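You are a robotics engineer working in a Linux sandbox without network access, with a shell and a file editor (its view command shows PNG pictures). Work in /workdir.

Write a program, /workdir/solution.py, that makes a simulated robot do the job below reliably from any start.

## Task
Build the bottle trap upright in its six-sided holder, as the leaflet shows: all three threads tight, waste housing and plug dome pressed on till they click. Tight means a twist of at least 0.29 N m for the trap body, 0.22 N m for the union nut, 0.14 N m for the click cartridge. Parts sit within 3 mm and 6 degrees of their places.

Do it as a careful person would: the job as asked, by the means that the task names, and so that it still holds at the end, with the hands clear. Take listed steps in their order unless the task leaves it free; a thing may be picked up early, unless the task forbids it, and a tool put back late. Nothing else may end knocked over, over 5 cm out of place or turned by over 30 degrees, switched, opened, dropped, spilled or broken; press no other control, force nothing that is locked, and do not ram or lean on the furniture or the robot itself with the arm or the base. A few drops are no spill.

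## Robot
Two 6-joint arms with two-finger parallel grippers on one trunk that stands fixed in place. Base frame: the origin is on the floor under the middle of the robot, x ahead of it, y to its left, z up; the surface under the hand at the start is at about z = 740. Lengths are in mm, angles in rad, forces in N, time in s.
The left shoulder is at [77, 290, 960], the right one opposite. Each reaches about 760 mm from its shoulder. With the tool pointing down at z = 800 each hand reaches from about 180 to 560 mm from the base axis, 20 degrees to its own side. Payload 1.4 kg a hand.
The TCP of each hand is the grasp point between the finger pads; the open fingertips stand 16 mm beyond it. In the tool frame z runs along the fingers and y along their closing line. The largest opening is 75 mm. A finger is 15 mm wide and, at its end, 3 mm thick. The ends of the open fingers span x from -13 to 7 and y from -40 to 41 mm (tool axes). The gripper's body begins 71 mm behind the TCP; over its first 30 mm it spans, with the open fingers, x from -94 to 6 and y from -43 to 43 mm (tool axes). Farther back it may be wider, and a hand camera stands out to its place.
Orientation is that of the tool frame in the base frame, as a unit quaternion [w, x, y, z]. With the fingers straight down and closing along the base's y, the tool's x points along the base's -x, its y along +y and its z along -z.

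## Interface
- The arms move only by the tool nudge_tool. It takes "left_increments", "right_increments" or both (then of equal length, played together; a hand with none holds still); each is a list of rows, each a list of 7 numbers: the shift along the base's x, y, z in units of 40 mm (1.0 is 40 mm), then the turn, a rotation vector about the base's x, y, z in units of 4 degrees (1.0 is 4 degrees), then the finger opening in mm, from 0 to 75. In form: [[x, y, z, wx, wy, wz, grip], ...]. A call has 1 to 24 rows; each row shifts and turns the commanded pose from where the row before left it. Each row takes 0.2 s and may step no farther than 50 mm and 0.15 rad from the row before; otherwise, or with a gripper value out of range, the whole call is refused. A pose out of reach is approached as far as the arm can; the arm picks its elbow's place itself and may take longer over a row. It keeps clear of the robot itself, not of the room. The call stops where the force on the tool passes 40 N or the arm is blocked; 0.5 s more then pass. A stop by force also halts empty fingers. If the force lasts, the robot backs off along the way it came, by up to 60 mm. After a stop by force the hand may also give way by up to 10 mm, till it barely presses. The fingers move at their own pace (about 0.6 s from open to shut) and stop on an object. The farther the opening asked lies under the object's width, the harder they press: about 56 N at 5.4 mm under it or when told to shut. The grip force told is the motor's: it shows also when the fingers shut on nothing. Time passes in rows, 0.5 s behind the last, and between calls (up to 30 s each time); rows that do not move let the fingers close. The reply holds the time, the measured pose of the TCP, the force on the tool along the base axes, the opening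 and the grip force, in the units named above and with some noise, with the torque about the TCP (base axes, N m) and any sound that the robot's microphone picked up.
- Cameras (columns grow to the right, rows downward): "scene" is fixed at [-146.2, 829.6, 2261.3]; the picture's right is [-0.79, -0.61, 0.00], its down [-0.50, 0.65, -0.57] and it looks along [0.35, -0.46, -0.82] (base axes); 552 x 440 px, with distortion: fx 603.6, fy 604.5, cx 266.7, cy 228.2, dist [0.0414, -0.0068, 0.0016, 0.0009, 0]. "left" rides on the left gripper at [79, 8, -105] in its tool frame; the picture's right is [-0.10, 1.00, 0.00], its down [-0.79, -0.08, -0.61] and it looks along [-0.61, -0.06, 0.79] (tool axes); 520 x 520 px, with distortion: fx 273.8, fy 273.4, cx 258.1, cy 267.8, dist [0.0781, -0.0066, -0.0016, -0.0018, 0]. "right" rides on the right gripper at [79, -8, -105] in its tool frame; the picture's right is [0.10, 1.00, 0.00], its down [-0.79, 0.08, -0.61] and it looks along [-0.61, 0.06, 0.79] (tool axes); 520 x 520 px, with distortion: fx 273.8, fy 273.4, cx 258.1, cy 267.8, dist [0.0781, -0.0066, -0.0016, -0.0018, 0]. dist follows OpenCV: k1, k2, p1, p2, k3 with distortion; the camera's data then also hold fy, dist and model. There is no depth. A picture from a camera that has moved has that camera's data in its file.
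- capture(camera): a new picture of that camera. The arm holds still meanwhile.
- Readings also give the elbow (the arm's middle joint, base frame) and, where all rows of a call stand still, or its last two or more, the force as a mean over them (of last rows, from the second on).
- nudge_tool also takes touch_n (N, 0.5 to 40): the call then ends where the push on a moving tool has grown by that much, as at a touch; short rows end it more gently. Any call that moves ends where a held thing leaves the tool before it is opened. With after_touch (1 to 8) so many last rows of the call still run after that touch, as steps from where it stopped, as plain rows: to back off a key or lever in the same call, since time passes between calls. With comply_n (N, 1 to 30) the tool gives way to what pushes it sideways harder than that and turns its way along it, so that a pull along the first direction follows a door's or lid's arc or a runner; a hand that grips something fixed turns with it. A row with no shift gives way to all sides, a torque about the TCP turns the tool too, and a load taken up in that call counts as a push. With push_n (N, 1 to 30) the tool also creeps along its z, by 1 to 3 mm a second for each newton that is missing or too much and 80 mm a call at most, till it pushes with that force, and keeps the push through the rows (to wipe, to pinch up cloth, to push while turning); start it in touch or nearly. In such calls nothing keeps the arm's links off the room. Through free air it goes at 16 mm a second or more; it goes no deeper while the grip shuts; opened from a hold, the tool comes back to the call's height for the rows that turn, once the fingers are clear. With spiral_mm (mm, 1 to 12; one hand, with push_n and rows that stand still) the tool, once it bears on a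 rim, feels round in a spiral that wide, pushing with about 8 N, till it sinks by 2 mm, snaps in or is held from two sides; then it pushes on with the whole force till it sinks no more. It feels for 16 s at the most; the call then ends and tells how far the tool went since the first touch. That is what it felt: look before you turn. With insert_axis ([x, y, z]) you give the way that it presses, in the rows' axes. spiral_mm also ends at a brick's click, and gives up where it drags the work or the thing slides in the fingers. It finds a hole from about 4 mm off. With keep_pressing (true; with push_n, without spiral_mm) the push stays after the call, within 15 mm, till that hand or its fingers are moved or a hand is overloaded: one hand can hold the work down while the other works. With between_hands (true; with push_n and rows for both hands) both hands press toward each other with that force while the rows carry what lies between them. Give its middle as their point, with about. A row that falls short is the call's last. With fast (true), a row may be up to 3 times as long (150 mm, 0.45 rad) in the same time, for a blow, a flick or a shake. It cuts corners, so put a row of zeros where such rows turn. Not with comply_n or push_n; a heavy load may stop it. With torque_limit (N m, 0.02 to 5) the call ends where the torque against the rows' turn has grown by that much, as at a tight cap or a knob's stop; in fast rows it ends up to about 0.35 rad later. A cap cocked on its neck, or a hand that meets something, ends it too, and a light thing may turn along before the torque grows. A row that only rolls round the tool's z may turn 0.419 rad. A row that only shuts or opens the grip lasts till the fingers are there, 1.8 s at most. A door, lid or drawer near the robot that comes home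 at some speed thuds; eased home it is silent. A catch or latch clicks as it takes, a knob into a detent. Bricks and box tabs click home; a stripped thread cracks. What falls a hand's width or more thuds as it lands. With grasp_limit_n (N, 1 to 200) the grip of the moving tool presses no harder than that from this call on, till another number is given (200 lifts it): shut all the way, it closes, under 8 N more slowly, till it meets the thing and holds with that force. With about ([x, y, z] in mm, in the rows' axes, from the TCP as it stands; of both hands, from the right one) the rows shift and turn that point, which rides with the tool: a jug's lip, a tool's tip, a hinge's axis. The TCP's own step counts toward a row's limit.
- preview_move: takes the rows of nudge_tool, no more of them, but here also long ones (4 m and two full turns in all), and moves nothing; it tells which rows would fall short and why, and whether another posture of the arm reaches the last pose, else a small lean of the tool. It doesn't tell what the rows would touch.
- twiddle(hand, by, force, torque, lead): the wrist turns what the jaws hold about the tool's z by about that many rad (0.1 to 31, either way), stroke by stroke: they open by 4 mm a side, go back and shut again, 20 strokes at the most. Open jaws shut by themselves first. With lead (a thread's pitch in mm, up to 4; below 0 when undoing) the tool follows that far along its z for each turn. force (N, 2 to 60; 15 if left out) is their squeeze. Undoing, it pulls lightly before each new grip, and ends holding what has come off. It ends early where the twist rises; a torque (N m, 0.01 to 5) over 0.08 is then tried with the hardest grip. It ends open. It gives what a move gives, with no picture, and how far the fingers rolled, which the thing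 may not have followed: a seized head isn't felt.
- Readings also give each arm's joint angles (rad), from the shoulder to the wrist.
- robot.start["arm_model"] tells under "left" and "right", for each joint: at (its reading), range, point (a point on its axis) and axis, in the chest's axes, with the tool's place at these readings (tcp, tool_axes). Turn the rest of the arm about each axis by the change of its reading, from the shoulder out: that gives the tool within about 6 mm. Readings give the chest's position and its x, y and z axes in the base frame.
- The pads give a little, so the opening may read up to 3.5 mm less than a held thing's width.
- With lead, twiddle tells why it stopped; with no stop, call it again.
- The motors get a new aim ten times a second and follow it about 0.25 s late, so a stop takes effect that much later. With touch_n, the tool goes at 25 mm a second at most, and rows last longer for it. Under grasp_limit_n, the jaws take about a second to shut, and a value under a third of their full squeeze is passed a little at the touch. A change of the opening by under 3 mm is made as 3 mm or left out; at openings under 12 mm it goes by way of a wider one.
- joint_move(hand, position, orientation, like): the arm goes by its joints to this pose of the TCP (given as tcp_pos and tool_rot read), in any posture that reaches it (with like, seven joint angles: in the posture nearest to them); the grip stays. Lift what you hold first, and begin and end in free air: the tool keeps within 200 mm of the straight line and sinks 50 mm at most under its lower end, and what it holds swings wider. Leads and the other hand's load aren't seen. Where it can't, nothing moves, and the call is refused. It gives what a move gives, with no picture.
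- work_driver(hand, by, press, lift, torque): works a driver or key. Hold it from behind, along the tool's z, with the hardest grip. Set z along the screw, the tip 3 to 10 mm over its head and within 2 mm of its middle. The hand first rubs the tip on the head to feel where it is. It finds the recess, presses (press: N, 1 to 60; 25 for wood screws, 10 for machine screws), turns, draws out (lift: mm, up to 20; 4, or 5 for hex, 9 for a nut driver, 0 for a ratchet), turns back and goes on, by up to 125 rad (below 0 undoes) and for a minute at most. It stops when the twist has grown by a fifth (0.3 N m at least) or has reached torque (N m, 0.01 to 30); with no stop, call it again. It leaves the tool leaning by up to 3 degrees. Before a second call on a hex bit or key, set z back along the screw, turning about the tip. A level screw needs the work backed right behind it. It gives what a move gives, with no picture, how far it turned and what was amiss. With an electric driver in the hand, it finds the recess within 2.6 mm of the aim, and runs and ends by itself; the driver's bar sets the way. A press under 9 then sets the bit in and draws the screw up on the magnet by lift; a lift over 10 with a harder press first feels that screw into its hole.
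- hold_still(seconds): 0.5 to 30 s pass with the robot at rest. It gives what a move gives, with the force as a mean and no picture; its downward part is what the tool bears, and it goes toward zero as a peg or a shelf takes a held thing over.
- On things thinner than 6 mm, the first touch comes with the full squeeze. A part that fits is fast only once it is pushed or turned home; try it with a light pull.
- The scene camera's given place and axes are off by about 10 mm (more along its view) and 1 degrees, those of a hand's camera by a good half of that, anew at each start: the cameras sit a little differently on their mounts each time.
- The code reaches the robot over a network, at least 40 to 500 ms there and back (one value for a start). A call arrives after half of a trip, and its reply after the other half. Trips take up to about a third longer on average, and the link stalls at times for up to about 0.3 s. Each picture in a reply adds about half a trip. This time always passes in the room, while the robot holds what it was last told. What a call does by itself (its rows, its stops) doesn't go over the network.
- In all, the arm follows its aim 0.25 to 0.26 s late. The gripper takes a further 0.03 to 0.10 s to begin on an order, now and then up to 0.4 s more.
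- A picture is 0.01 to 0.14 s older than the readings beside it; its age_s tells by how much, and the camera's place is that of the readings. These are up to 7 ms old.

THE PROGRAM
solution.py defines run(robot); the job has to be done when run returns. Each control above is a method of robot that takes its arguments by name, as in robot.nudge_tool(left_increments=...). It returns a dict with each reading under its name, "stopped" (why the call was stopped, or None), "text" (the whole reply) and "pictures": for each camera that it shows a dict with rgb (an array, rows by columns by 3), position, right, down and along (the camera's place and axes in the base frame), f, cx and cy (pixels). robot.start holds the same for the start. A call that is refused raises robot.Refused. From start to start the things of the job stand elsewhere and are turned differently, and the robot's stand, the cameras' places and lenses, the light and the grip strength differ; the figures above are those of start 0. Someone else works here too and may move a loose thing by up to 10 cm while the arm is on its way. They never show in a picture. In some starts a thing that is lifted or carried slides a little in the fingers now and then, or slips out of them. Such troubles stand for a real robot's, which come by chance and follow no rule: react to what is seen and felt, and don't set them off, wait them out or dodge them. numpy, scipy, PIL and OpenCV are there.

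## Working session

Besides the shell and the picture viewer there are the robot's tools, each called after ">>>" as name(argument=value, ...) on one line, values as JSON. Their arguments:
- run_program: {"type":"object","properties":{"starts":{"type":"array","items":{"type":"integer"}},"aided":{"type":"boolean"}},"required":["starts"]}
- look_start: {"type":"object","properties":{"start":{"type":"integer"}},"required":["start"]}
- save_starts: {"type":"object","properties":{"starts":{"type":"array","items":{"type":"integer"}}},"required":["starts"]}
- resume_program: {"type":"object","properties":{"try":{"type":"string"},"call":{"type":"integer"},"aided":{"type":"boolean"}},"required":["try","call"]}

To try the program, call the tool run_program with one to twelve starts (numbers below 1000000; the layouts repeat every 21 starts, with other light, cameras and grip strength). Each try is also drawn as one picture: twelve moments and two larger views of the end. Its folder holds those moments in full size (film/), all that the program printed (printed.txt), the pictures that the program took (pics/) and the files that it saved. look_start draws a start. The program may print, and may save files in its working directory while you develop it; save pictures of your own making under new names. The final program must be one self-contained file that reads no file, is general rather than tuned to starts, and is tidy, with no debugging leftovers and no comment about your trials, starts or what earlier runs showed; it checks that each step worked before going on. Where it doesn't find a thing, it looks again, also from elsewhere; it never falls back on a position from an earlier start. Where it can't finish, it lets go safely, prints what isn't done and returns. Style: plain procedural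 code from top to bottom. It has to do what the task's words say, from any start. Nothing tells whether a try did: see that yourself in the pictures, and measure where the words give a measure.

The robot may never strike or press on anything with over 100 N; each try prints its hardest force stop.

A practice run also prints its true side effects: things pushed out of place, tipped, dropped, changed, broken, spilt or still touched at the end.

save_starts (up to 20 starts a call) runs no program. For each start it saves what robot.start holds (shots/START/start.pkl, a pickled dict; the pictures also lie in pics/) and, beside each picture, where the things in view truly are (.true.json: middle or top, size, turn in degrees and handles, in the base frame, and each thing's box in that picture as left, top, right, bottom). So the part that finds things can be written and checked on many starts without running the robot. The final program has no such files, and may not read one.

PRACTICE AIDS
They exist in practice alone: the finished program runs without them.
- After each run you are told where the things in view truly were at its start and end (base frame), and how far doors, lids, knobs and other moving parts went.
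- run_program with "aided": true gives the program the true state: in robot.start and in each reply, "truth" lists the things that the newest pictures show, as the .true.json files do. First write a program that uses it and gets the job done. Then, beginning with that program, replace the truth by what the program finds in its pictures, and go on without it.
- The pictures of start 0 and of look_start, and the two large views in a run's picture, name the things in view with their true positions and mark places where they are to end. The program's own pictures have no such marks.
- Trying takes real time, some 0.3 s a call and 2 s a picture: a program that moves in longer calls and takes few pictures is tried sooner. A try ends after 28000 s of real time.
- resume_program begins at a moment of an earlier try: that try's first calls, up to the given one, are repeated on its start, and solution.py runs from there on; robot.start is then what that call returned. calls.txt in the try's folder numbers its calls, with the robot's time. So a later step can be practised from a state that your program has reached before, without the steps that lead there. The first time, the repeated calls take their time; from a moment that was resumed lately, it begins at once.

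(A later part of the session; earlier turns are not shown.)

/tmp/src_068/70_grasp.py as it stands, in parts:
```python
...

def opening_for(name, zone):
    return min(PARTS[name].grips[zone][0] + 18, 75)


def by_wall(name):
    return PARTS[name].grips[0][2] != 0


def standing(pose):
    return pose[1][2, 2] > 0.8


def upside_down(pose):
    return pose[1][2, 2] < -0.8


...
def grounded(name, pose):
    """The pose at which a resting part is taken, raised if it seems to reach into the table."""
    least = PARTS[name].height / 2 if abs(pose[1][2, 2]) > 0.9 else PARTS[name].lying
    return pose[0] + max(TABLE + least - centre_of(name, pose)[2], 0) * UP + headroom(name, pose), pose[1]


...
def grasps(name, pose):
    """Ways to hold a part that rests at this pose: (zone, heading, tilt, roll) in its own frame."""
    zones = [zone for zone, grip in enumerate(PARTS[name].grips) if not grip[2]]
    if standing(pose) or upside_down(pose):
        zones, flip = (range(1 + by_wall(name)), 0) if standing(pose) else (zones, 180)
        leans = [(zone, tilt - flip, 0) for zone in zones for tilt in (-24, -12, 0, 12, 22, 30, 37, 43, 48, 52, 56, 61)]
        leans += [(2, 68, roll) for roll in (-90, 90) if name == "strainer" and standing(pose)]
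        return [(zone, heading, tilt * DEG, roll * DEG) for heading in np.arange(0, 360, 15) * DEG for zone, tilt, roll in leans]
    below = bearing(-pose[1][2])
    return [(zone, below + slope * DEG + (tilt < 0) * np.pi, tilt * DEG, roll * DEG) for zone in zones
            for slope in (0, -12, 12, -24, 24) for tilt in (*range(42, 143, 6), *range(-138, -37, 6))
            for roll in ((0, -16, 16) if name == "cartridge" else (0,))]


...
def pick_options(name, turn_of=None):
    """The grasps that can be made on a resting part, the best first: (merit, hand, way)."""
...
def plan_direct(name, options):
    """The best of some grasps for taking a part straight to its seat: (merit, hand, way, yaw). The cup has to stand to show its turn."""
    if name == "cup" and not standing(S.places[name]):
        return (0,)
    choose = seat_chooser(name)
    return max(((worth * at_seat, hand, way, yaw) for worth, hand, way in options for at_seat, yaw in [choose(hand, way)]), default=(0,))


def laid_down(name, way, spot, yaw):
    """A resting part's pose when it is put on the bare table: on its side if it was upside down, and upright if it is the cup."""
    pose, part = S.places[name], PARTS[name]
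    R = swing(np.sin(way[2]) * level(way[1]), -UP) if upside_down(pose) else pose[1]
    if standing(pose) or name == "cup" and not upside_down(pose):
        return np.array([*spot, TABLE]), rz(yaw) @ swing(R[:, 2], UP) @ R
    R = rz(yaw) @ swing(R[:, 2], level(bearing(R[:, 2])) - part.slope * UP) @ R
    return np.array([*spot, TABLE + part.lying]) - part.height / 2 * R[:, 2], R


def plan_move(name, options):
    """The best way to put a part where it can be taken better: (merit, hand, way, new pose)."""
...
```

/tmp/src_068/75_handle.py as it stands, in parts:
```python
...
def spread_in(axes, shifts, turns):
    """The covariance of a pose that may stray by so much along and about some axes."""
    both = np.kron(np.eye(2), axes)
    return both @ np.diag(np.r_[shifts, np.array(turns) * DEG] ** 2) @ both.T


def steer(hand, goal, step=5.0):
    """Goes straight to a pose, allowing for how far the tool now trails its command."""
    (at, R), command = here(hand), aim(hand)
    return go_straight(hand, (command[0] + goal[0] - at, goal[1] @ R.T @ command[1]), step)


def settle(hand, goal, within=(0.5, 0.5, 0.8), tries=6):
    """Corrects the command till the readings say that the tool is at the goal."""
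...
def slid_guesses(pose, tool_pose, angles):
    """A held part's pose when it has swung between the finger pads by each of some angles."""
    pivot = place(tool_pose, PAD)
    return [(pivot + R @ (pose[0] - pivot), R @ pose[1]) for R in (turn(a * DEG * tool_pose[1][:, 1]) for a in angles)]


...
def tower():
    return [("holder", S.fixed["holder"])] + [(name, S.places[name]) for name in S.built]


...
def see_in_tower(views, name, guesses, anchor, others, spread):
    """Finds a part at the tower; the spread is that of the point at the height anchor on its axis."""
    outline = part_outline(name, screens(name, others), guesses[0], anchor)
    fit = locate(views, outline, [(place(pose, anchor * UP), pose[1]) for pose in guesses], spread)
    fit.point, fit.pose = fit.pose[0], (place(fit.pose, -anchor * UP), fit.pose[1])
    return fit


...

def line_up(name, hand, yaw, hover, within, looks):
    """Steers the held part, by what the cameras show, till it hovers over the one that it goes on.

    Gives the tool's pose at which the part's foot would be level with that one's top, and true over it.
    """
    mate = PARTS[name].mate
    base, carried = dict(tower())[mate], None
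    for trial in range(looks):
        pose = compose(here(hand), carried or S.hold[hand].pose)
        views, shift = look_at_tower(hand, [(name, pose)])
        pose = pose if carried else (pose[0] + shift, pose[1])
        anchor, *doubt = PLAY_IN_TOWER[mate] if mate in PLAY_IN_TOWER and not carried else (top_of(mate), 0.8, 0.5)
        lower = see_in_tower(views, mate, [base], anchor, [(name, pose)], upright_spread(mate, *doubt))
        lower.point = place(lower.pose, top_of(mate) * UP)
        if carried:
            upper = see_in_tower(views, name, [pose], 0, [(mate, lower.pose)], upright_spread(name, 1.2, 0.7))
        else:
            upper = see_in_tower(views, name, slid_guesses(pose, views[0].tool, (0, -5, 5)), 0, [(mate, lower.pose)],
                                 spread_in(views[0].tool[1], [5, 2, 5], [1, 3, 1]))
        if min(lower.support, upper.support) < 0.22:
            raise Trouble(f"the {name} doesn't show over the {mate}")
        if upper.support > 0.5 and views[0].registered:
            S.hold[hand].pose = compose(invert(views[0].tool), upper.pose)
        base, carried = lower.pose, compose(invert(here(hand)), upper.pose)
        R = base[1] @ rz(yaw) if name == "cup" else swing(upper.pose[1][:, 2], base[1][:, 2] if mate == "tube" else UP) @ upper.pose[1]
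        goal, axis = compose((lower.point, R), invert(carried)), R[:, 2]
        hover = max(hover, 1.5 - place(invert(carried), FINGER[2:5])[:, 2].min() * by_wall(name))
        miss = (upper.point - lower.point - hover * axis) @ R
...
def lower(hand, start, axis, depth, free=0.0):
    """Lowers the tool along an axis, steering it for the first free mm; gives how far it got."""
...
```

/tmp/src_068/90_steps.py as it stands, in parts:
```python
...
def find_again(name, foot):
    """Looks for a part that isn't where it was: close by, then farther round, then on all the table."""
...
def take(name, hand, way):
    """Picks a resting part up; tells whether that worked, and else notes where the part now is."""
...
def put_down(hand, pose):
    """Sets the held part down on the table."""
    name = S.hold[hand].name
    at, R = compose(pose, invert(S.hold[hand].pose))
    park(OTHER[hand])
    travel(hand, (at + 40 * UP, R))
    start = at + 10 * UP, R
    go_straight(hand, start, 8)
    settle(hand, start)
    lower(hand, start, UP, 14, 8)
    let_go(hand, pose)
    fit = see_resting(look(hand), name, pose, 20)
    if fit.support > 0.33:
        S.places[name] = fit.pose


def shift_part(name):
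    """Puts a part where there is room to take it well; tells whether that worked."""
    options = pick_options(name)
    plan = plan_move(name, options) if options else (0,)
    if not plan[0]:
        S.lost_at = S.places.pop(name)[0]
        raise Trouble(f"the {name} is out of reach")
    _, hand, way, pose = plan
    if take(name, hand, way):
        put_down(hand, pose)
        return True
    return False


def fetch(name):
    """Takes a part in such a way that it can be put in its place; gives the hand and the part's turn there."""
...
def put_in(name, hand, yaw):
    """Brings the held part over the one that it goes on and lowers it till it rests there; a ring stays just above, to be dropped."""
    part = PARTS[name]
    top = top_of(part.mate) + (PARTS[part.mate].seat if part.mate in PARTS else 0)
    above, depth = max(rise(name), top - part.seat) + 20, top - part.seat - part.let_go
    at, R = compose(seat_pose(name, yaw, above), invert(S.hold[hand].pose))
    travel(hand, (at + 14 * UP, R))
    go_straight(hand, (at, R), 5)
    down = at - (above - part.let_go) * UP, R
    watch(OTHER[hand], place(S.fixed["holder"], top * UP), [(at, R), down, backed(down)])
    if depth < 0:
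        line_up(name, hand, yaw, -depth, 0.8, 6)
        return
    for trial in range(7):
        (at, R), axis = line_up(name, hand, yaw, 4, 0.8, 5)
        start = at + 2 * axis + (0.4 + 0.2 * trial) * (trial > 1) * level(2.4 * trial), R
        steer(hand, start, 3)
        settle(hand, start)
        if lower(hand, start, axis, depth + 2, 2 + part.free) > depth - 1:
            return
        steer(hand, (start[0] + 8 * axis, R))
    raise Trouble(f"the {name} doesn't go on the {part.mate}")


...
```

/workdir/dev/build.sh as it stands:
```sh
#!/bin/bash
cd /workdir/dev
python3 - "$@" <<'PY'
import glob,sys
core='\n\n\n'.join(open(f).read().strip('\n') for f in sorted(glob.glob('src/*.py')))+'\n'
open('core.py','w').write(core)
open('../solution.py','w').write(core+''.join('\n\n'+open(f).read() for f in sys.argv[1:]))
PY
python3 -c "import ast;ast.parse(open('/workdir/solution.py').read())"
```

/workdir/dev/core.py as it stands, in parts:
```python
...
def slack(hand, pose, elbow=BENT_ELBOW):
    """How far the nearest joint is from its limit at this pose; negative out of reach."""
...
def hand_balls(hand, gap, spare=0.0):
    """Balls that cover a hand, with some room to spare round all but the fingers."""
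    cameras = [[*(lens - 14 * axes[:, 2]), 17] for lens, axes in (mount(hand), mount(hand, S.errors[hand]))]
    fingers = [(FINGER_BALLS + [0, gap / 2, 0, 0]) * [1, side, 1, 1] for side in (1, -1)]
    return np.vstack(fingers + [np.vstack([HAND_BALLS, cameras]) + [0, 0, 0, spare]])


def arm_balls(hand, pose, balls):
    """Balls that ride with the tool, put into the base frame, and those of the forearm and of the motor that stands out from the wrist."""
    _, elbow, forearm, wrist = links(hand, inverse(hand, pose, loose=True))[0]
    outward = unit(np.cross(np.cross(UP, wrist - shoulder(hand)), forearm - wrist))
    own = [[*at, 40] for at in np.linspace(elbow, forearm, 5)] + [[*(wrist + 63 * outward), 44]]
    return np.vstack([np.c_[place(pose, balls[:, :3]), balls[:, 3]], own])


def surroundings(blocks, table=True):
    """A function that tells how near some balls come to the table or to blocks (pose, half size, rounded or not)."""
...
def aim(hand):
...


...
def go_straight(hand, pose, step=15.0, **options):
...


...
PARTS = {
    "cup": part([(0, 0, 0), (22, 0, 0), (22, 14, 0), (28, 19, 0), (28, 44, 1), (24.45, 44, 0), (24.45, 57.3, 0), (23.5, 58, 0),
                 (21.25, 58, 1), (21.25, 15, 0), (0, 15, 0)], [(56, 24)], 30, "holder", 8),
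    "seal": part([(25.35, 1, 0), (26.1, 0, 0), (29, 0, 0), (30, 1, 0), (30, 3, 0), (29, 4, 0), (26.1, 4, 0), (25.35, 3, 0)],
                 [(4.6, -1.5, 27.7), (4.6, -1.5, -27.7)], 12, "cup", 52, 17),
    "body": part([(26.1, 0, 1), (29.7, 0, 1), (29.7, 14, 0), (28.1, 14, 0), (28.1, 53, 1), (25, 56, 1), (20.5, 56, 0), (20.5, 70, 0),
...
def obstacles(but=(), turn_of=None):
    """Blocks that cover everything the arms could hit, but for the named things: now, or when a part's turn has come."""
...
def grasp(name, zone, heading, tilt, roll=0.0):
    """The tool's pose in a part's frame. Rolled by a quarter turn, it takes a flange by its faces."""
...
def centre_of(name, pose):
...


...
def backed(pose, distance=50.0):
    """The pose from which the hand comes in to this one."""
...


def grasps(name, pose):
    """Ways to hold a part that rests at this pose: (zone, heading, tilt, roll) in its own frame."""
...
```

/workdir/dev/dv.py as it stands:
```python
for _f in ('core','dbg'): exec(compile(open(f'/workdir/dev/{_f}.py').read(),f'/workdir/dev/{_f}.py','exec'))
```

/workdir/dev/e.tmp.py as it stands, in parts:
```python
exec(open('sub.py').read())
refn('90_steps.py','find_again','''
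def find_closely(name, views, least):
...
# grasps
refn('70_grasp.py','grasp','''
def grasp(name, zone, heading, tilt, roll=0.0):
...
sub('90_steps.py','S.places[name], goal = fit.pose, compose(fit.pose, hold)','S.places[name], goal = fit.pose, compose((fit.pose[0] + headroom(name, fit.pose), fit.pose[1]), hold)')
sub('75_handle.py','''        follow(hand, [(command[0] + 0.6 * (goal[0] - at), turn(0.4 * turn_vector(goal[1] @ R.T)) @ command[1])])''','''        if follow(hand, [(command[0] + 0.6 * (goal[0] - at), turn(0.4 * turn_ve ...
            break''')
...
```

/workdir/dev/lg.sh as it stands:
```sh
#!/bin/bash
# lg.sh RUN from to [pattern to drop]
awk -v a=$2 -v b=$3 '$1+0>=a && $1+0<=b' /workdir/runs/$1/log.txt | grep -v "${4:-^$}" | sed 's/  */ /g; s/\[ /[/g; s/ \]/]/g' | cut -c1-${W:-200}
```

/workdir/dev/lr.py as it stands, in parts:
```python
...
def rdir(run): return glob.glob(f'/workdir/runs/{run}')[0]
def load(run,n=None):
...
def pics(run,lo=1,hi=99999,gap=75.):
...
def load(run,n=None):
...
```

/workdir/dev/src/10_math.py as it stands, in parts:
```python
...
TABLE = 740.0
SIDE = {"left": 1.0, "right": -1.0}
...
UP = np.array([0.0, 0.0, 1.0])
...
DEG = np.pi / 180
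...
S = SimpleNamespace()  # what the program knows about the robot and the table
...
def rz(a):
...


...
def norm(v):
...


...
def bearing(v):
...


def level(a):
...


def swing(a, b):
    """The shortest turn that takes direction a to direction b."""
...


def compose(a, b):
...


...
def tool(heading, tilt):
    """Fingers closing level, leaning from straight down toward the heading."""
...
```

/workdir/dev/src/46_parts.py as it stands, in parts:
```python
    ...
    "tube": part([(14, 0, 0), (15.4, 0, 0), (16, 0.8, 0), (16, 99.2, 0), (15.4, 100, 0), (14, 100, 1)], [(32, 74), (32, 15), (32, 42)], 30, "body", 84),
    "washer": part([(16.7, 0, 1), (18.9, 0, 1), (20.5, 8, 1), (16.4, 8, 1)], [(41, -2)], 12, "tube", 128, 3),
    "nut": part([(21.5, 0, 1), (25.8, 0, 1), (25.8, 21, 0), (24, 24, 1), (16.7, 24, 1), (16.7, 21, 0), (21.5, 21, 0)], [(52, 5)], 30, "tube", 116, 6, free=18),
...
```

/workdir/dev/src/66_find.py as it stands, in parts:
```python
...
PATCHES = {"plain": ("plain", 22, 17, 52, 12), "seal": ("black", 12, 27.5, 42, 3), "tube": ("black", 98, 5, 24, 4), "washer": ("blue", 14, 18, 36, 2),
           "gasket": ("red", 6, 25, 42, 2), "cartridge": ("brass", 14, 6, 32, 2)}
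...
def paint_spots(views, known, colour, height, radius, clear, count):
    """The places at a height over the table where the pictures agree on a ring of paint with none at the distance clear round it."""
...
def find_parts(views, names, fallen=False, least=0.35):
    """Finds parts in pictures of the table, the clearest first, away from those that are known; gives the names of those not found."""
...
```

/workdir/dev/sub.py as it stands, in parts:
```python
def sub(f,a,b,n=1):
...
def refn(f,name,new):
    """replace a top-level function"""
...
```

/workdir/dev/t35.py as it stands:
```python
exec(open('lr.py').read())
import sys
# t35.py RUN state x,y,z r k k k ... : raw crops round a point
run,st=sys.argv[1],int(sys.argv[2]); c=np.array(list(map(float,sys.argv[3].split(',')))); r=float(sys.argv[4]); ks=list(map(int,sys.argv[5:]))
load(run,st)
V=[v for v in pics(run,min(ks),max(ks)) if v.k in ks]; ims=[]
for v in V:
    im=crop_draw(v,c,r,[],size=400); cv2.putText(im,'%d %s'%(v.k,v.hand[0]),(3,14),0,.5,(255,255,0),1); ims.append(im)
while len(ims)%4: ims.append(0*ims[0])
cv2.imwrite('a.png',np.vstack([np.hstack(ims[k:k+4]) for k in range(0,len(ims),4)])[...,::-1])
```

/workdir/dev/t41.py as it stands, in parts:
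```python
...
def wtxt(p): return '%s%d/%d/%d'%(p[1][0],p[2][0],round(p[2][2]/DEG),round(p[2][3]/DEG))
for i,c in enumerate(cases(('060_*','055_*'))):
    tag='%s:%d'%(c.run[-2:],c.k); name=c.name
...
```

```bash
cd /workdir/dev; export OMP_NUM_THREADS=1; ./build.sh xlog.py; cat > t46.py <<'E'
import sys; A=sys.argv[1:]; sys.argv=sys.argv[:1]
exec(open('lr.py').read())
F=[]; _fr=fit_resting
def fit_resting(views,name,spot,turns,*a):
    f=_fr(views,name,spot,turns,*a); F.append((f,name)); return f
runs=sorted(d.split('/')[-1] for p in A[1:] for d in glob.glob('/workdir/runs/'+p))
for i,run in enumerate(runs):
    if i%2!=int(A[0]): continue
    load(run); k=min(int(f.split('_')[-1][:-4]) for f in glob.glob(rdir(run)+'/state_*.pkl')); old=dict(S.places); S.places={}; V=pics(run,3,k); F.clear()
    names=['seal','tube','washer']; m=find_parts(V,names); out=[]
    for n in names:
        c=centre_of(n,old[n]); own=[f.score for f,q in F if q==n and f.score and norm(centre_of(n,f.pose)-c)<10]; riv=[f.score for f,q in F if q==n and f.score and norm(centre_of(n,f.pose)-c)>=10]
        out.append('%s %.2f/%.2f'%(n,max(own,default=0),max(riv,default=0)))
    sc=[]
    for colour in ('tube','seal'):
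        sp=paint_spots(V,[],*PATCHES[colour]); sc.append([round(norm((s-centre_of(colour,old[colour]))[:2])) for s in sp])
    print(run,len(V),m,*out,sc,flush=True)
E
python3 t46.py 0 '068_*' '055_*' '052_*' > o1.txt & python3 t46.py 1 '068_*' '055_*' '052_*' > o2.txt; wait; cat o1.txt o2.txt
```

```text
052_start49 40 [] seal 0.85/0.19 tube 0.48/0.16 washer 0.78/0.00 [[4, 467, 613, 222], [2, 400, 326]]
052_start51 56 [] seal 0.82/0.05 tube 0.39/0.07 washer 0.67/0.00 [[1, 495, 417, 423], [7, 544, 544]]
052_start53 40 [] seal 0.92/0.13 tube 0.67/0.10 washer 0.72/0.00 [[3, 565, 423, 441], [3, 330, 298]]
052_start56 40 [] seal 0.94/0.13 tube 0.65/0.14 washer 0.75/0.00 [[1, 878, 457, 478], [2, 361, 349]]
052_start59 40 [] seal 0.93/0.09 tube 0.56/0.10 washer 0.64/0.00 [[1, 392, 275, 300], [1, 416, 420]]
052_start61 40 [] seal 0.91/0.15 tube 0.55/0.12 washer 0.67/0.00 [[1, 813, 822, 239], [0, 387, 346]]
055_start46 40 [] seal 0.84/0.08 tube 0.47/0.06 washer 0.74/0.00 [[2, 779, 564, 592], [2, 316, 389]]
055_start49 40 [] seal 0.94/0.18 tube 0.60/0.15 washer 0.74/0.00 [[2, 460, 222, 714], [1, 291, 397]]
055_start55 40 [] seal 0.94/0.22 tube 0.50/0.15 washer 0.74/0.00 [[1, 385, 373, 178], [3, 576, 576]]
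055_start60 40 [] seal 0.94/0.03 tube 0.55/0.12 washer 0.71/0.00 [[1, 692, 471, 652], [2, 336, 336]]
055_start66 40 [] seal 0.95/0.11 tube 0.50/0.12 washer 0.78/0.00 [[2, 560, 537, 552], [1, 242, 229]]
055_start73 40 [] seal 0.88/0.04 tube 0.55/0.09 washer 0.76/0.00 [[3, 600, 578, 651], [2, 300, 295]]
068_start100 40 [] seal 0.83/0.14 tube 0.42/0.20 washer 0.66/0.00 [[3, 495, 178, 527], [1, 288, 295]]
068_start102 40 [] seal 0.93/0.05 tube 0.46/0.12 washer 0.78/0.00 [[1, 636, 359, 365], [1, 424, 427]]
068_start104 40 [] seal 0.92/0.21 tube 0.57/0.12 washer 0.74/0.00 [[3, 718, 709, 413], [2, 291, 293]]
068_start106 40 [] seal 0.86/0.22 tube 0.55/0.16 washer 0.62/0.00 [[1, 132, 176, 802], [5, 412, 542]]
068_start96 40 [] seal 0.89/0.25 tube 0.52/0.14 washer 0.64/0.00 [[1, 700, 664, 451], [2, 287, 287]]
068_start98 40 [] seal 0.79/0.03 tube 0.49/0.22 washer 0.76/0.00 [[1, 479, 848, 672], [4, 486, 486]]
052_start50 40 [] seal 0.94/0.12 tube 0.58/0.18 washer 0.80/0.00 [[3, 169, 518, 426], [3, 228, 18]]
052_start52 40 [] seal 0.81/0.17 tube 0.47/0.22 washer 0.59/0.00 [[2, 209, 515, 660], [4, 317, 302]]
052_start55 40 [] seal 0.95/0.26 tube 0.47/0.17 washer 0.77/0.00 [[1, 383, 177, 368], [6, 577, 577]]
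052_start57 40 [] seal 0.93/0.14 tube 0.71/0.11 washer 0.74/0.00 [[3, 877, 469, 353], [1, 140]]Traceback (most recent call last):
  File "/workdir/dev/t46.py", line 9, in <module>
    load(run); k=min(int(f.split('_')[-1][:-4]) for f in glob.glob(rdir(run)+'/state_*.pkl')); old=dict(S.places); S.places={}; V=pics(run,3,k); F.clear()
    ~~~~^^^^^
  File "<string>", line 32, in load
  File "<string>", line 8, in load
IndexError: list index out of range
```

```bash
cd /workdir/dev; export OMP_NUM_THREADS=1; python3 - <<'E'
exec(open('sub.py').read())
sub('70_grasp.py','''    least = PARTS[name].height / 2 if abs(pose[1][2, 2]) > 0.9 else PARTS[name].lying
''','''    part = PARTS[name]
    least = part.height / 2 if abs(pose[1][2, 2]) > 0.9 else min(part.lying, part.radius * norm(pose[1][:2, 2]))
''')
sub('70_grasp.py','''    if standing(pose) or upside_down(pose):
        zones, flip = (range(1 + by_wall(name)), 0) if standing(pose) else (zones, 180)
''','''    if standing(pose) or upside_down(pose) or by_wall(name):
        zones, flip = (zones, 180) if upside_down(pose) else (range(1 + by_wall(name)), 0)
''')
refn('70_grasp.py','laid_down','''
def laid_down(name, way, spot, yaw):
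    """A resting part's pose when it is put on the bare table: on its side if it was upside down, and upright if it is flat or the cup."""
    pose, part = S.places[name], PARTS[name]
    R = swing(np.sin(way[2]) * level(way[1]), -UP) if upside_down(pose) else pose[1]
    if pose[1][2, 2] > (-0.8 if by_wall(name) or name == "cup" else 0.25 if part.height < 30 else 0.8):
        return np.array([*spot, TABLE]), rz(yaw) @ swing(R[:, 2], UP) @ R
    slope, height = (0, part.radius) if name == "strainer" else (part.slope, part.lying)
    R = rz(yaw) @ swing(R[:, 2], level(bearing(R[:, 2])) - np.tan(slope) * UP) @ R
    return np.array([*spot, TABLE + height]) - part.height / 2 * R[:, 2], R
''')
sub('90_steps.py','''    _, hand, way, pose = plan
    if take(name, hand, way):
        put_down(hand, pose)
        return True
    return False
''','''    _, hand, way, pose = plan
    if not take(name, hand, way):
        return False
    put_down(hand, pose)
    if PARTS[name].height < 30 and not standing(pose):  # on its edge, a flat part may tip over
        find_again(name, pose[0])
    return True
''')
E
./build.sh xlog.py; sed -i "s/cases(('060_\*','055_\*'))/cases(('060_*','055_*','068_*'))/" t38.py t41.py; python3 t38.py 02:786 strainer; python3 t41.py 02:786 strainer; cat > t47.py <<'E'
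import sys; A=sys.argv[1:]; sys.argv=sys.argv[:1]
exec(open('t36.py').read().split("if __name__")[0])
def wtxt(p): return '%s%d/%d/%d'%(p[1][0],p[2][0],round(p[2][2]/DEG),round(p[2][3]/DEG))
run,k,e,name=A[0],int(A[1]),int(A[2]),A[3]
load(run,k); S.places.pop(name,None); V=pics(run,k+1,e); print(find_parts(V,[name],True)); txt=str(centre_of(name,S.places[name]).round())+' tilt %d'%(np.arccos(S.places[name][1][2,2].clip(-1,1))/DEG)
for k in range(4):
    o=pick_options(name); d=plan_direct(name,o); w=d[0]
    if w>(0.3,0.1,0,0)[k]: txt+=' direct %.2f %s'%(w,wtxt(d)); break
    if not o: txt+=' NONE'; break
    p=plan_move(name,o); txt+=' (%.2f|%.2f)mv'%(w,o[0][0])
    if len(p)<2: txt+='FAIL'; break
    S.places[name]=p[3]; txt+=wtxt(p)+'>%d'%(np.arccos(p[3][1][2,2].clip(-1,1))/DEG)
print(txt)
E
python3 t47.py 068_start99 201 206 seal; W=200 ./lg.sh 068_start102 786 900 "reg \|see " | head -40
```

```text
85:1091 strainer  tilt 0 2  0.54 d3 t0 | 0.33 d10 t180 | 0.32 d175 t56 | 0.30 d3 t12 (20, 5s)
47:779 strainer  tilt 180 2  0.69 d2 t180 | 0.37 d13 t0 | 0.33 d8 t60 | 0.30 d15 t17 (4, 2s)
02:786 strainer  tilt 180 4  0.65 d1 t180 | 0.33 d442 t52 | 0.33 d349 t58 | 0.32 d16 t0 (24, 9s)
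85:1091 strainer tilt 0/0 direct 0.89 r0/43/0 2s
47:779 strainer tilt 180/179 (0.00|1.00)mvr1/-132/0>90 direct 0.57 r0/48/0 4s
02:786 strainer tilt 180/179 (0.00|1.00)mvr1/-137/0>89 direct 0.65 r0/48/0 4s
[]
[509.  80. 786.] tilt 71 (0.03|0.04)mvl0/37/0>0 direct 0.59 l0/22/0
 786 !! stopped in row 6 (right hand): the held thing left the tool; the commanded pose is now the measured one heard: thud | stopped in row 6 (right hand): the held thing left the tool; the commanded
 786 TROUBLE the strainer slipped out of the fingers
 786 ===== build_in strainer t1163 cpu145
 786 FIND AGAIN strainer [632. -300. 907.] T[strainer [562.0, -426.0] yaw 53.0 tilt 180 z [740.0, 762.0]]
 791 found 2 missing [] strainer 0.65[562. -426. 751.]
 795 found 4 missing [] strainer 0.63[561. -426. 753.]
 795 found again [561. -426. 764.] [-0. 0. -1.] T[strainer [562.0, -426.0] yaw 53.0 tilt 180 z [740.0, 762.0]]
 795 direct strainer 170 0.00
 795 ===== shift_part strainer t1178 cpu161
 795 move strainer 1.00 [317. -189. 770.]
 795 take strainer right 1 [180. -137. 0.] q2 1.82
 798 resting strainer 14 0.62/100 [1.8 -0.3 -2.5] [-0. 0.1 -0.] T[strainer [562.0, -426.0] yaw 53.0 tilt 180 z [740.0, 762.0]]
 804 resting strainer 4 0.72/91 [0.5 -0.3 -0.9] [-0.1 0.1 -0.] T[strainer [562.0, -426.0] yaw 53.0 tilt 180 z [740.0, 762.0]]
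 813 held strainer 0.66/85 [-2.2 0. 0.] [-0. 0. 0.] gap 34.9 T[strainer [543.0, -424.0] yaw 52.0 tilt 179 z [790.0, 812.0]]
 813 taken True gap 34.9
 826 lowered 10.9 of 14.0 at [317.8 -191.7 777.5] lag [0.3 0.3 -2.4] F [0.4, 0.9, 1.4] T [-0.02, 0.05, -0.02] gap 34.9
 830 resting strainer 20 0.20/96 [-2.5 17.2 0.3] [1.5 0.3 -2.9] T[strainer [303.0, -170.0] yaw -91.0 tilt 57 z [723.0, 796.0]]
 830 direct strainer 222 0.62
 830 take strainer right 0 [-0. 42. 0.] q2 2.01
 834 resting strainer 14 0.14/181 [4. 6.2 0.6] [0.6 0.1 -19.7] T[strainer [303.0, -170.0] yaw -91.0 tilt 57 z [723.0, 796.0]]
 834 FIND AGAIN strainer [317. -189. 770.] T[strainer [303.0, -170.0] yaw -91.0 tilt 57 z [723.0, 796.0]]
 840 found 2 missing [] strainer 0.39[622. -150. 759.]
 844 found 4 missing ['strainer'] strainer 0.38
 852 found 8 missing ['strainer'] strainer 0.31
 884 found 24 missing ['strainer'] strainer 0.30
 884 found 24 missing ['strainer'] strainer 0.30 cartridge 0.58[678. -243. 749.] dome 0.58[584. -235. 751.]
 884 TROUBLE the strainer isn't to be found
 884 ===== build_in strainer t1363 cpu256
 884 FIND AGAIN strainer [317. -189. 740.] T[strainer [303.0, -170.0] yaw -91.0 tilt 57 z [723.0, 796.0]]
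 888 found 2 missing [] strainer 0.41[626. -155. 757.]
 892 found 4 missing ['strainer'] strainer 0.32
```

```bash
cd /workdir/dev; export OMP_NUM_THREADS=1; cat > t48.py <<'E'
exec(open('lr.py').read())
name='seal'; load('068_start99',201); S.places.pop(name,None); V=pics('068_start99',202,206); find_parts(V,[name],True); pose=S.places[name]
print(pose[0]-S.fixed['holder'][0],pose[1][:,2])
nearest=surroundings(obstacles([name])); out=[]
for hand in SIDE:
  for op in (22.6,14):
    balls=hand_balls(hand,op)
    for way in grasps(name,pose)+[(z,h*DEG,t*DEG,0) for z in (0,1) for h in range(0,360,15) for t in (70,80,-37,-48,-61)]:
        at=compose(pose,grasp(name,*way)); e=min(slack(hand,at,.6),slack(hand,backed(at),.6))
        if e>0.03:
            room=min(nearest(arm_balls(hand,a,balls)) for a in (at,backed(at,20),backed(at)))
            if room>-3: out.append((round(room,1),hand,op,way[0],round(way[1]/DEG),round(way[2]/DEG),round(e,2),at[1][2].round(2),(at[0]-S.fixed['holder'][0]).round()))
for o in sorted(out,key=lambda o:-o[0])[:25]: print(*o)
E
python3 t48.py
```

```text
[ -7.44 -19.38  45.26] [-0.44 -0.84  0.32]
0.7 right 14 1 45 -24 0.62 [-0.67  0.36 -0.65] [  8. -46.  41.]
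0.7 right 14 1 60 -24 0.71 [-0.73  0.12 -0.67] [ 11. -44.  48.]
0.5 left 14 0 255 61 0.16 [ 0.18  0.13 -0.98] [ 12. -38.  60.]
0.3 left 14 0 255 56 0.09 [ 0.26  0.13 -0.96] [ 12. -39.  60.]
0.2 left 14 0 270 37 0.26 [ 0.51  0.36 -0.78] [  9. -38.  66.]
0.1 right 14 1 30 -24 0.56 [-0.56  0.58 -0.6 ] [  4. -46.  35.]
0.0 right 14 1 60 -37 0.25 [-0.56  0.12 -0.82] [ 11. -43.  49.]
-0.2 right 14 1 75 -24 0.82 [-0.73 -0.13 -0.67] [ 11. -42.  54.]
-0.3 left 14 0 255 70 0.25 [ 0.02  0.13 -0.99] [ 13. -37.  60.]
-0.5 left 14 0 270 43 0.43 [ 0.42  0.36 -0.83] [  9. -37.  66.]
-0.7 right 14 1 75 -12 1.03 [-0.85 -0.13 -0.51] [ 11. -43.  53.]
-0.9 right 14 1 15 -24 0.53 [-0.4   0.75 -0.52] [ -1. -45.  30.]
-0.9 right 14 1 15 -12 0.81 [-0.5   0.75 -0.43] [ -2. -45.  29.]
-1.0 left 14 0 255 80 0.29 [-0.15  0.13 -0.98] [ 14. -35.  59.]
-1.0 left 14 1 75 -37 0.03 [-0.56 -0.13 -0.82] [ 12. -41.  56.]
-1.0 right 14 1 75 -37 0.46 [-0.56 -0.13 -0.82] [ 12. -41.  56.]
-1.2 left 14 0 270 48 0.54 [ 0.35  0.36 -0.86] [  9. -36.  66.]
-1.2 left 14 0 270 61 0.73 [ 0.15  0.36 -0.92] [ 10. -35.  66.]
-1.3 left 14 1 270 70 0.69 [ 0.    0.36 -0.93] [-38. -15.  46.]
-1.4 left 14 1 270 56 0.79 [ 0.23  0.36 -0.9 ] [-39. -18.  46.]
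-1.4 left 14 1 270 61 0.76 [ 0.15  0.36 -0.92] [-38. -17.  46.]
-1.4 left 14 0 285 48 0.86 [ 0.27  0.58 -0.77] [  5. -33.  71.]
-1.4 left 14 0 285 52 0.87 [ 0.21  0.58 -0.79] [  6. -32.  71.]
-1.4 left 14 1 270 80 0.62 [-0.16  0.36 -0.92] [-37. -13.  45.]
-1.5 left 14 1 270 48 0.81 [ 0.35  0.36 -0.86] [-39. -19.  46.]
```

```bash
cd /workdir/dev; export OMP_NUM_THREADS=1; python3 - <<'E'
exec(open('sub.py').read())
refn('70_grasp.py','opening_for','''
def opening_for(name, zone):
    leaning = by_wall(name) and name in S.places and not standing(S.places[name])
    return min(PARTS[name].grips[zone][0] + (10 if leaning else 18), 75)
''')
sub('90_steps.py','''        settle(hand, start)
        if lower(hand, start, axis, depth + 2, 2 + part.free) > depth - 1:
            return
        steer(hand, (start[0] + 8 * axis, R))
''','''        settle(hand, start)
        at, R = aim(hand)
        if lower(hand, start, axis, depth + 2, 2 + part.free) > depth - 1:
            return
        go_straight(hand, (at + 8 * axis, R), 5)
''')
sub('46_parts.py','[(41, -2)], 12, "tube"','[(41, -2)], 22, "tube"')
sub('75_handle.py','''            upper = see_in_tower(views, name, slid_guesses(pose, views[0].tool, (0, -5, 5)), 0, [(mate, lower.pose)],
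                                 spread_in(views[0].tool[1], [5, 2, 5], [1, 3, 1]))
''','''            upper = see_over_mate(views, name, pose, (mate, lower.pose))
''')
sub('75_handle.py','''def line_up(''','''def see_over_mate(views, name, pose, mate):
    """Finds the held part at the tower. It may have slid in the fingers, or have swung far if it has met a rim."""
    spread, fits = spread_in(views[0].tool[1], [5, 2, 5], [1, 3, 1]), []
    for angles in (0, -5, 5), (-13, 13, -20, 20, -27, 27):
        fits.append(see_in_tower(views, name, slid_guesses(pose, views[0].tool, angles), 0, [mate], spread))
        if fits[0].support > 0.45:
            break
    return fits[-1] if fits[-1].support > fits[0].support + 0.07 else fits[0]


def line_up(''')
E
./build.sh xlog.py; python3 t47.py 068_start99 201 206 seal;  W=200 ./lg.sh 068_start102 710 762 "reg \|see "; sed -n '736,744p' ../runs/068_start102/calls.txt | cut -c1-250
```

```text
[]
[509.  80. 786.] tilt 71 (0.12|0.41)mvr1/-24/0>0 direct 0.59 l0/22/0
 710 SEAT housing 0.62 [0.5 0.2 -0.3] [0.3 0.3]
 710 ===== build_in gasket t1046 cpu131
 710 direct gasket 280 0.79
 710 take gasket right 1 [345. 30. 0.] q2 2.48
 714 resting gasket 14 0.09/118 [4.6 4.8 0.8] [-0. -0. -0.] T[gasket [376.0, -321.0] yaw -152.0 tilt 0 z [740.0, 748.0]]
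 714 FIND AGAIN gasket [378. -384. 741.] T[gasket [376.0, -321.0] yaw -152.0 tilt 0 z [740.0, 748.0]]
 721 found 2 missing [] gasket 0.69[376. -322. 744.]
 725 found 4 missing [] gasket 0.69[376. -321. 745.]
 725 found again [376. -321. 741.] [0. 0. 1.] T[gasket [376.0, -321.0] yaw -152.0 tilt 0 z [740.0, 748.0]]
 725 taken False gap 74.7
 725 direct gasket 278 0.78
 725 take gasket right 1 [345. 30. 0.] q2 2.55
 728 resting gasket 14 0.60/120 [1.4 1. -1.4] [0. 0.1 0.] T[gasket [376.0, -321.0] yaw -152.0 tilt 0 z [740.0, 748.0]]
 737 resting gasket 4 0.63/106 [0.2 -1. -0.] [0. 0.1 0.] T[gasket [376.0, -321.0] yaw -152.0 tilt 0 z [740.0, 748.0]]
 741 !! stopped in row 1 (right hand): the force on the tool passed its limit at 43 N (the readings are from after the stop); the commanded pose is now the measured one stopped in row 1 (right hand): 
 744 held gasket 0.60/98 [0.6 -0.2 0.9] [0.9 1.3 -0.5] gap 5.0 T[gasket [364.0, -318.0] yaw -150.0 tilt 0 z [791.0, 800.0]]
 744 taken True gap 5.0
 744 ===== put_in gasket right t1102 cpu137
 747 watch left [476. 11. 1028.]
 758 ===== flatten_ring gasket right t1125 cpu140
 760 SEAT gasket 0.52 [2. 0.3 -1.4] [1.7 -0.2]
 760 ===== check_seat gasket right t1125 cpu142
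 762 SEAT gasket 0.52 [2. 0.3 -1.5] [1.7 -0.1]
 762 ===== build_in strainer t1125 cpu143
 762 direct strainer 53 0.95
 762 take strainer right 0 [345. 30. 0.] q2 1.08
736 1094.1 s nudge_tool
737 1094.4 s capture
738 1095.6 s nudge_tool
739 1096.6 s nudge_tool
740 1097.5 s nudge_tool
741 1099.5 s nudge_tool
742 1101.1 s nudge_tool
743 1102.5 s nudge_tool
744 1102.7 s capture
```

```bash
cd /workdir/dev; export OMP_NUM_THREADS=1; cat rc.py; python3 rc.py 068_start102 710 right 726 744;  python3 t35.py 068_start102 710 376,-321,745 45 728 737 744
```

```text
exec(open('lr.py').read())
import sys
# rc.py RUN state hand from to : tool positions, lag and force
run,st,h,a,b=sys.argv[1],int(sys.argv[2]),sys.argv[3],int(sys.argv[4]),int(sys.argv[5]); load(run,st); np.set_printoptions(precision=1)
for r in pickle.load(open(rdir(run)+'/rec.pkl','rb')):
    if a<=r[1]<=b:
        if r[0]=='n': t=true_pose(h,r[2][h]); c=true_pose(h,r[3][h]); print(r[1],t[0],'lag',c[0]-t[0],turn_vector(c[1]@t[1].T)/DEG,'F',np.array(r[4][h][0]))
        elif r[2]==h: print(r[1],'   pic',true_pose(h,r[5])[0],'reg',r[3])
726 [ 293.6 -269.2  903.2] lag [ 0.3  1.9 -1. ] [-0.1  0.3  0.3] F [ 0.1 -0.1  0.3]
727 [ 349.3 -340.6  806.5] lag [-3.3  0.8 -0.4] [-0.3  0.6  0.3] F [-1.4 -1.4  2.8]
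729 [ 354.7 -341.5  785.1] lag [-0.1  0.8  1.1] [-0.3  0.3  0.2] F [-0.7 -0.3  2.1]
730 [ 364.5 -343.9  758. ] lag [0.8 0.4 0.3] [-0.3  0.1  0.3] F [-0.8  0.8  1.8]
731 [ 364.6 -344.1  757.6] lag [1.1 0.8 0.8] [-0.3  0.1  0.6] F [-1.8  1.3  0.8]
732 [ 364.8 -343.3  757.5] lag [1.2 0.3 1.3] [-0.2  0.   0.3] F [-1.9 -0.4  1.8]
733 [ 364.8 -343.2  757.5] lag [1.4 0.1 1.7] [-0.2 -0.   0.1] F [-2.2 -0.1  2.2]
734 [ 365.6 -343.2  758. ] lag [ 0.9 -0.1  1.7] [-0.3  0.1  0.1] F [-0.1  0.1 -0.6]
735 [ 366.8 -343.4  758.8] lag [-0.5 -0.1  1. ] [-0.3  0.1 -0.1] F [-0.4 -0.4 -1.3]
736 [ 365.9 -343.7  758.9] lag [-0.6  0.   0.6] [-0.2  0.1  0.1] F [ 2.3  0.5 -1.5]
738 [ 364.5 -343.7  758.2] lag [ 0.6 -0.5  0.9] [-0.3  0.1  0.1] F [ 2.  -0.3 -1.4]
739 [ 364.5 -343.7  758.2] lag [ 1.1 -1.   0.9] [-0.2  0.1  0.1] F [ 1.9  0.4 -1. ]
740 [ 365.6 -344.3  758.3] lag [ 0.6 -0.9  0.8] [-0.1  0.2  0.3] F [-1.5  0.7  0.7]
741 [ 368.  -343.7  759.3] lag [-1.8 -1.4 -0.2] [-0.6  0.8  0.1] F [0.8 0.3 1.2]
742 [ 365.4 -344.1  774.2] lag [2.5 0.3 0.1] [ 0.3 -0.6  0. ] F [-1.1 -0.1 -0.3]
743 [ 352.8 -340.3  812.2] lag [ 0.7  0.2 -0.7] [ 0.4 -0.6 -0.1] F [ 2.7 -0.9 -2.6]
```

View /workdir/dev/a.png

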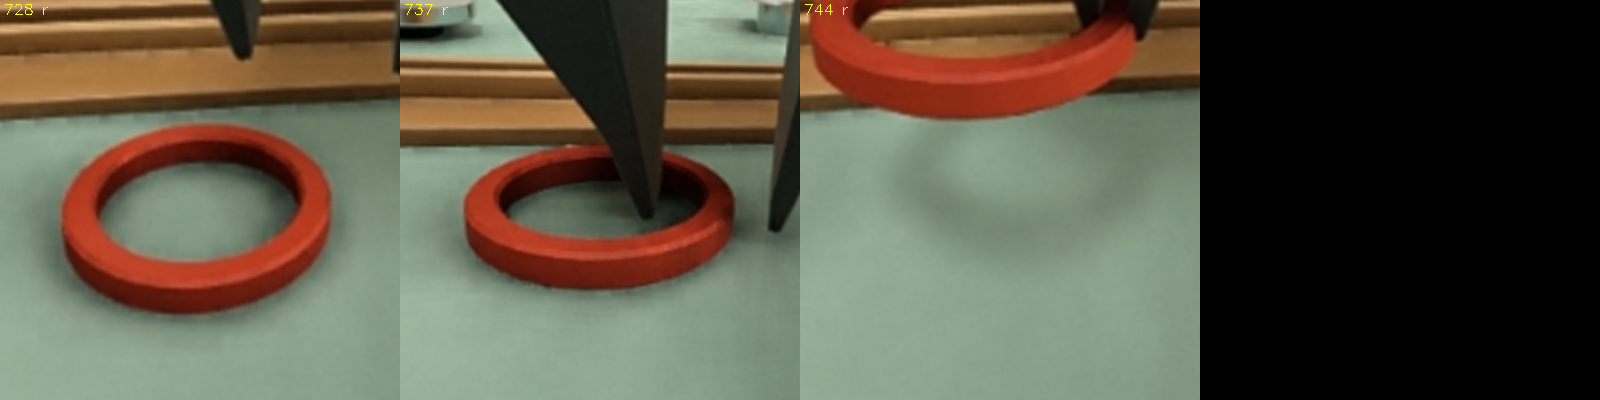

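```bash
cd /workdir/dev; export OMP_NUM_THREADS=1; W=200 ./lg.sh 068_start105 715 775 "reg \|see "; echo; W=200 ./lg.sh 068_start103 590 625 "reg \|see "; ./sm.sh 068_start{96,97,98,100,101,103,104,105,106,107}
```

```text
 716 ===== check_seat strainer right t1164 cpu133
 718 SEAT strainer 0.67 [0.3 0.5 0.2] [0.9 -0.1]
 718 ===== build_in cartridge t1164 cpu133
 718 direct cartridge 2 0.00
 718 ===== shift_part cartridge t1164 cpu134
 718 move cartridge 0.01 [263. 23. 751.]
 718 take cartridge right 2 [114. -42. 16.] q2 0.84
 723 resting cartridge 14 0.84/72 [5.4 4.9 0.7] [0.1 -0.1 -0.2] T[cartridge [747.0, -283.0] yaw 42.0 tilt 90 z [740.0, 762.0]]
 727 resting cartridge 4 0.74/65 [-2.6 0. -1.1] [-1. 1.1 1.1] T[cartridge [747.0, -283.0] yaw 42.0 tilt 90 z [740.0, 762.0]]
 728 resting cartridge 4 0.81/65 [-0.5 -1. -0.1] [-0.2 0.2 -0.5] T[cartridge [747.0, -283.0] yaw 42.0 tilt 90 z [740.0, 762.0]]
 729 taken False gap 39.6
 729 direct cartridge 2 0.00
 729 ===== shift_part cartridge t1189 cpu138
 729 move cartridge 0.01 [263. 23. 751.]
 729 take cartridge right 2 [114. -42. 16.] q2 0.75
 732 resting cartridge 14 0.87/72 [2.6 -0.9 -0.7] [1.1 -1.2 -0.7] T[cartridge [747.0, -283.0] yaw 42.0 tilt 90 z [740.0, 762.0]]
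 735 taken False gap 39.6
 735 direct cartridge 1 0.00
 735 ===== shift_part cartridge t1200 cpu141
 735 move cartridge 0.00 [263. 23. 751.]
 735 take cartridge right 2 [114. -42. 16.] q2 0.78
 737 resting cartridge 14 0.88/72 [0.8 0.8 1.3] [0. -0. 0.2] T[cartridge [747.0, -283.0] yaw 42.0 tilt 90 z [740.0, 762.0]]
 740 taken False gap 39.6
 740 direct cartridge 1 0.00
 740 ===== shift_part cartridge t1209 cpu145
 740 move cartridge 0.00 [263. 23. 751.]
 740 take cartridge right 2 [114. -42. 16.] q2 0.77
 743 resting cartridge 14 0.87/72 [-0.4 0.5 0.4] [0.1 -0.1 0.] T[cartridge [747.0, -283.0] yaw 42.0 tilt 90 z [740.0, 762.0]]
 747 resting cartridge 4 0.70/63 [-2.2 -1.1 -0.3] [-1.1 1.1 0.9] T[cartridge [747.0, -283.0] yaw 42.0 tilt 90 z [740.0, 762.0]]
 748 resting cartridge 4 0.80/65 [-0.7 -1. -0.2] [-0.3 0.3 -0.5] T[cartridge [747.0, -283.0] yaw 42.0 tilt 90 z [740.0, 762.0]]
 751 !! stopped in row 3 (right hand): the held thing left the tool; the commanded pose is now the measured one stopped in row 3 (right hand): the held thing left the tool; the commanded pose is now t
 751 TROUBLE the cartridge slipped out of the fingers
 751 ===== build_in cartridge t1227 cpu149
 751 FIND AGAIN cartridge [752. -274. 791.] T[cartridge [659.0, -183.0] yaw -59.0 tilt 90 z [736.0, 766.0]]
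 758 found 2 missing [] cartridge 0.66[644. -177. 747.]
 762 found 4 missing [] cartridge 0.55[655. -170. 744.]
 762 found again [680. -155. 743.] [-0.85 -0.52 0.02] T[cartridge [653.0, -172.0] yaw -59.0 tilt 90 z [740.0, 762.0]]
 762 direct cartridge 94 0.00
 762 ===== shift_part cartridge t1241 cpu151
 762 move cartridge 0.48 [339. 22. 751.]
 762 take cartridge right 0 [90. -54. 0.] q2 1.07
 765 resting cartridge 14 0.80/79 [3.2 1.1 1.1] [0.9 -1.6 -0.4] T[cartridge [653.0, -172.0] yaw -59.0 tilt 90 z [740.0, 762.0]]
 769 resting cartridge 4 0.75/72 [-1.3 1.6 1.] [0. -0. -0.3] T[cartridge [653.0, -172.0] yaw -59.0 tilt 90 z [740.0, 762.0]]
 770 resting cartridge 4 0.77/72 [-0.2 -0. -0.] [-0. 0. 0.1] T[cartridge [653.0, -172.0] yaw -59.0 tilt 90 z [740.0, 762.0]]
 774 held cartridge 0.80/72 [1.6 0.2 -1.2] [0.1 -0.3 0.1] gap 20.7 T[cartridge [635.0, -179.0] yaw -56.0 tilt 89 z [779.0, 806.0]]
 774 taken True gap 20.7

 590 resting gasket 14 0.63/116 [2.5 4.8 -2.2] [0. 0.1 -0.] T[gasket [613.0, -17.0] yaw -6.0 tilt 0 z [740.0, 748.0]]
 599 resting gasket 4 0.23/104 [-0.2 -1. -0.6] [0. -0. 0.] T[gasket [627.0, 15.0] yaw -4.0 tilt 0 z [740.0, 748.0]]
 605 taken False gap 25.0
 605 direct gasket 57 0.58
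 605 take gasket left 0 [0. 48. 0.] q2 1.10
 607 resting gasket 14 0.19/114 [0.6 5.4 0.1] [0. 0. 0.] T[gasket [627.0, 15.0] yaw -4.0 tilt 0 z [740.0, 748.0]]
 607 FIND AGAIN gasket [609. -27. 737.] T[gasket [627.0, 15.0] yaw -4.0 tilt 0 z [740.0, 748.0]]
 615 found 2 missing [] gasket 0.65[628. 16. 740.]
 619 found 4 missing [] gasket 0.58[625. 15. 743.]
 619 found again [625. 15. 739.] [0. -0. 1.] T[gasket [627.0, 15.0] yaw -4.0 tilt 0 z [740.0, 748.0]]
 619 taken False gap 74.9
 619 direct gasket 30 0.57
 619 take gasket left 0 [15. 48. 0.] q2 1.02
 625 resting gasket 14 0.72/114 [2.5 -0.2 -2.1] [0. 0.1 0.] T[gasket [627.0, 15.0] yaw -4.0 tilt 0 z [740.0, 748.0]]
068_start96 | 86 CUP mv:cartridge l8 l8 L s.63 | 193 SEAL s.50 PR l3 s.50 PR l2 s.45 PR l4 s.47 | 287 BODY L s.55 F!352 TR@416 TR@479 TR@540 TR@611 | END 612 cpu131
068_start97 | 86 CUP L s.74 | 132 SEAL s.54 s.55 | 169 BODY mv:body L L s.69 738deg s.71 | 331 TUBE L s.71 | 386 WASHER l5 l3 L s.70 | 505 NUT L s.69 741deg s.72 | 650 HOUSING L click s.67 | 709 GASKET s.52 s.52 | 757 STRAINER L s.59 | 814 CARTRIDGE L s.62 1440deg s.65 | 962 DOME L click s.57 | END 1045 cpu160
068_start98 | 89 CUP FIND@92 miss@102 L s.72 | 154 SEAL s.51 s.53 | 202 BODY L s.64 741deg s.59 | 321 TUBE L s.52 | 378 WASHER L s.66 | 449 NUT L s.70 737deg s.57 | 579 HOUSING L click s.60 | 659 GASKET s.49 s.46 | 702 STRAINER L s.56 | 758 CARTRIDGE L s.72 1474deg s.59 | 936 DOME L click s.54 | END 1000 cpu167
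068_start100 | 88 CUP L s.56 | 145 SEAL s.54 s.56 | 180 BODY mv:body l11 L s.64 739deg s.70 | 328 TUBE L s.56 | 376 WASHER L s.61 | 437 NUT L s.68 738deg s.70 | 564 HOUSING L click s.62 | 636 GASKET s.59 s.60 | 681 STRAINER mv:strainer L L s.65 | 774 CARTRIDGE mv:cartridge L L s.68 1460deg s.58 | 976 DOME L click s.52 | END 1039 cpu175
068_start101 | 96 CUP L s.77 | 149 SEAL s.51 s.51 | 184 BODY L s.58 743deg s.56 | 297 TUBE L s.64 | 370 WASHER L s.83 | 433 NUT L s.66 735deg s.77 | 555 HOUSING L click s.60 | 623 GASKET s.50 s.52 | 664 STRAINER L s.63 | 711 CARTRIDGE mv:cartridge miss@722 mv:cartridge L l22 l22 l22 l22 L s.62 1479deg s.49 | 1001 DOME L click s.54 | END 1077 cpu184
068_start103 | 85 CUP l6 L s.71 | 162 SEAL s.52 s.52 | 190 BODY L s.58 734deg s.72 | 288 TUBE L s.58 | 355 WASHER L s.64 | 410 NUT L s.65 735deg s.66 | 515 HOUSING L click s.67 | 586 GASKET miss@605 FIND@607 miss@619 s.54 s.55 | 661 STRAINER L s.62 | 715 CARTRIDGE mv:cartridge l10 L s.67 1463deg s.65 | 923 DOME mv:dome l8 L click s.46 | END 1016 cpu204
068_start104 | 88 CUP L s.75 | 140 SEAL s.54 PR L s.51 PR l13 s.51 s.49 s.50 | 224 BODY mv:body l8 L s.61 737deg s.69 | 361 TUBE mv:tube L L s.55 | 466 WASHER l8 l4 l11 TR@552 L | 567 WASHER L s.67 | 634 NUT L s.68 738deg s.74 | 762 HOUSING FIND@764 miss@775 L click s.62 | 841 GASKET s.58 s.58 | 883 STRAINER L s.68 | 935 CARTRIDGE L s.68 1457deg s.68 | 1101 DOME L click s.60 | END 1167 cpu200
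068_start105 | 88 CUP L s.79 | 140 SEAL s.64 s.64 | 186 BODY L s.71 731deg s.76 | 290 TUBE L s.61 | 346 WASHER L s.80 | 412 NUT L s.74 733deg s.76 | 540 HOUSING L click s.67 | 623 GASKET s.56 s.56 | 666 STRAINER L s.67 | 718 CARTRIDGE mv:cartridge miss@729 mv:cartridge miss@735 mv:cartridge miss@740 mv:cartridge !751 TR@751 | 751 CARTRIDGE FIND@751 mv:cartridge l10 L s.80 1476deg s.67 | 986 DOME L click s.56 | END 1057 cpu173
068_start106 | 90 CUP L s.77 | 155 SEAL s.56 s.54 | 189 BODY L s.57 733deg s.75 | 297 TUBE L s.66 | 358 WASHER L s.78 | 421 NUT L s.74 730deg s.81 | 558 HOUSING L click s.66 | 626 GASKET s.59 s.59 | 660 STRAINER L s.65 | 714 CARTRIDGE mv:cartridge l8 L s.60 1455deg s.70 | 909 DOME L click s.62 | END 981 cpu159
068_start107 | 88 CUP L s.74 | 137 SEAL s.51 s.50 | 178 BODY L s.63 731deg s.66 | 287 TUBE L s.55 | 345 WASHER L s.71 | 409 NUT L s.68 734deg s.63 | 540 HOUSING L click s.62 | 609 GASKET s.54 s.54 | 655 STRAINER mv:strainer l-4 L s.65 | 728 CARTRIDGE mv:cartridge L L s.72 1494deg s.54 | 950 DOME L click s.55 | END 1020 cpu177
```

```bash
cd /workdir; ls shots/4 shots/4/pics; python3 -c "
import json,glob
for f in glob.glob('shots/4/pics/*scene*true.json'):
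    for t in json.load(open(f)): print(t)
" | cut -c1-420; ls runs/068_start107 | grep -v "^s[0-9]\|state_"; ls runs/068_start107/film
```

```text
shots/4:
pics
start.pkl

shots/4/pics:
000_left.json
000_left.png
000_left.true.json
000_right.json
000_right.png
000_right.true.json
000_scene.json
000_scene.png
000_scene.true.json
time_s
things
calls.txt
film
film.png
log.txt
pics
printed.txt
rec.pkl
solution.py
00_0s.png
01_42s.png
02_84s.png
03_139s.png
04_238s.png
05_371s.png
06_519s.png
07_756s.png
08_885s.png
09_1088s.png
10_1275s.png
11_1514s.png
```

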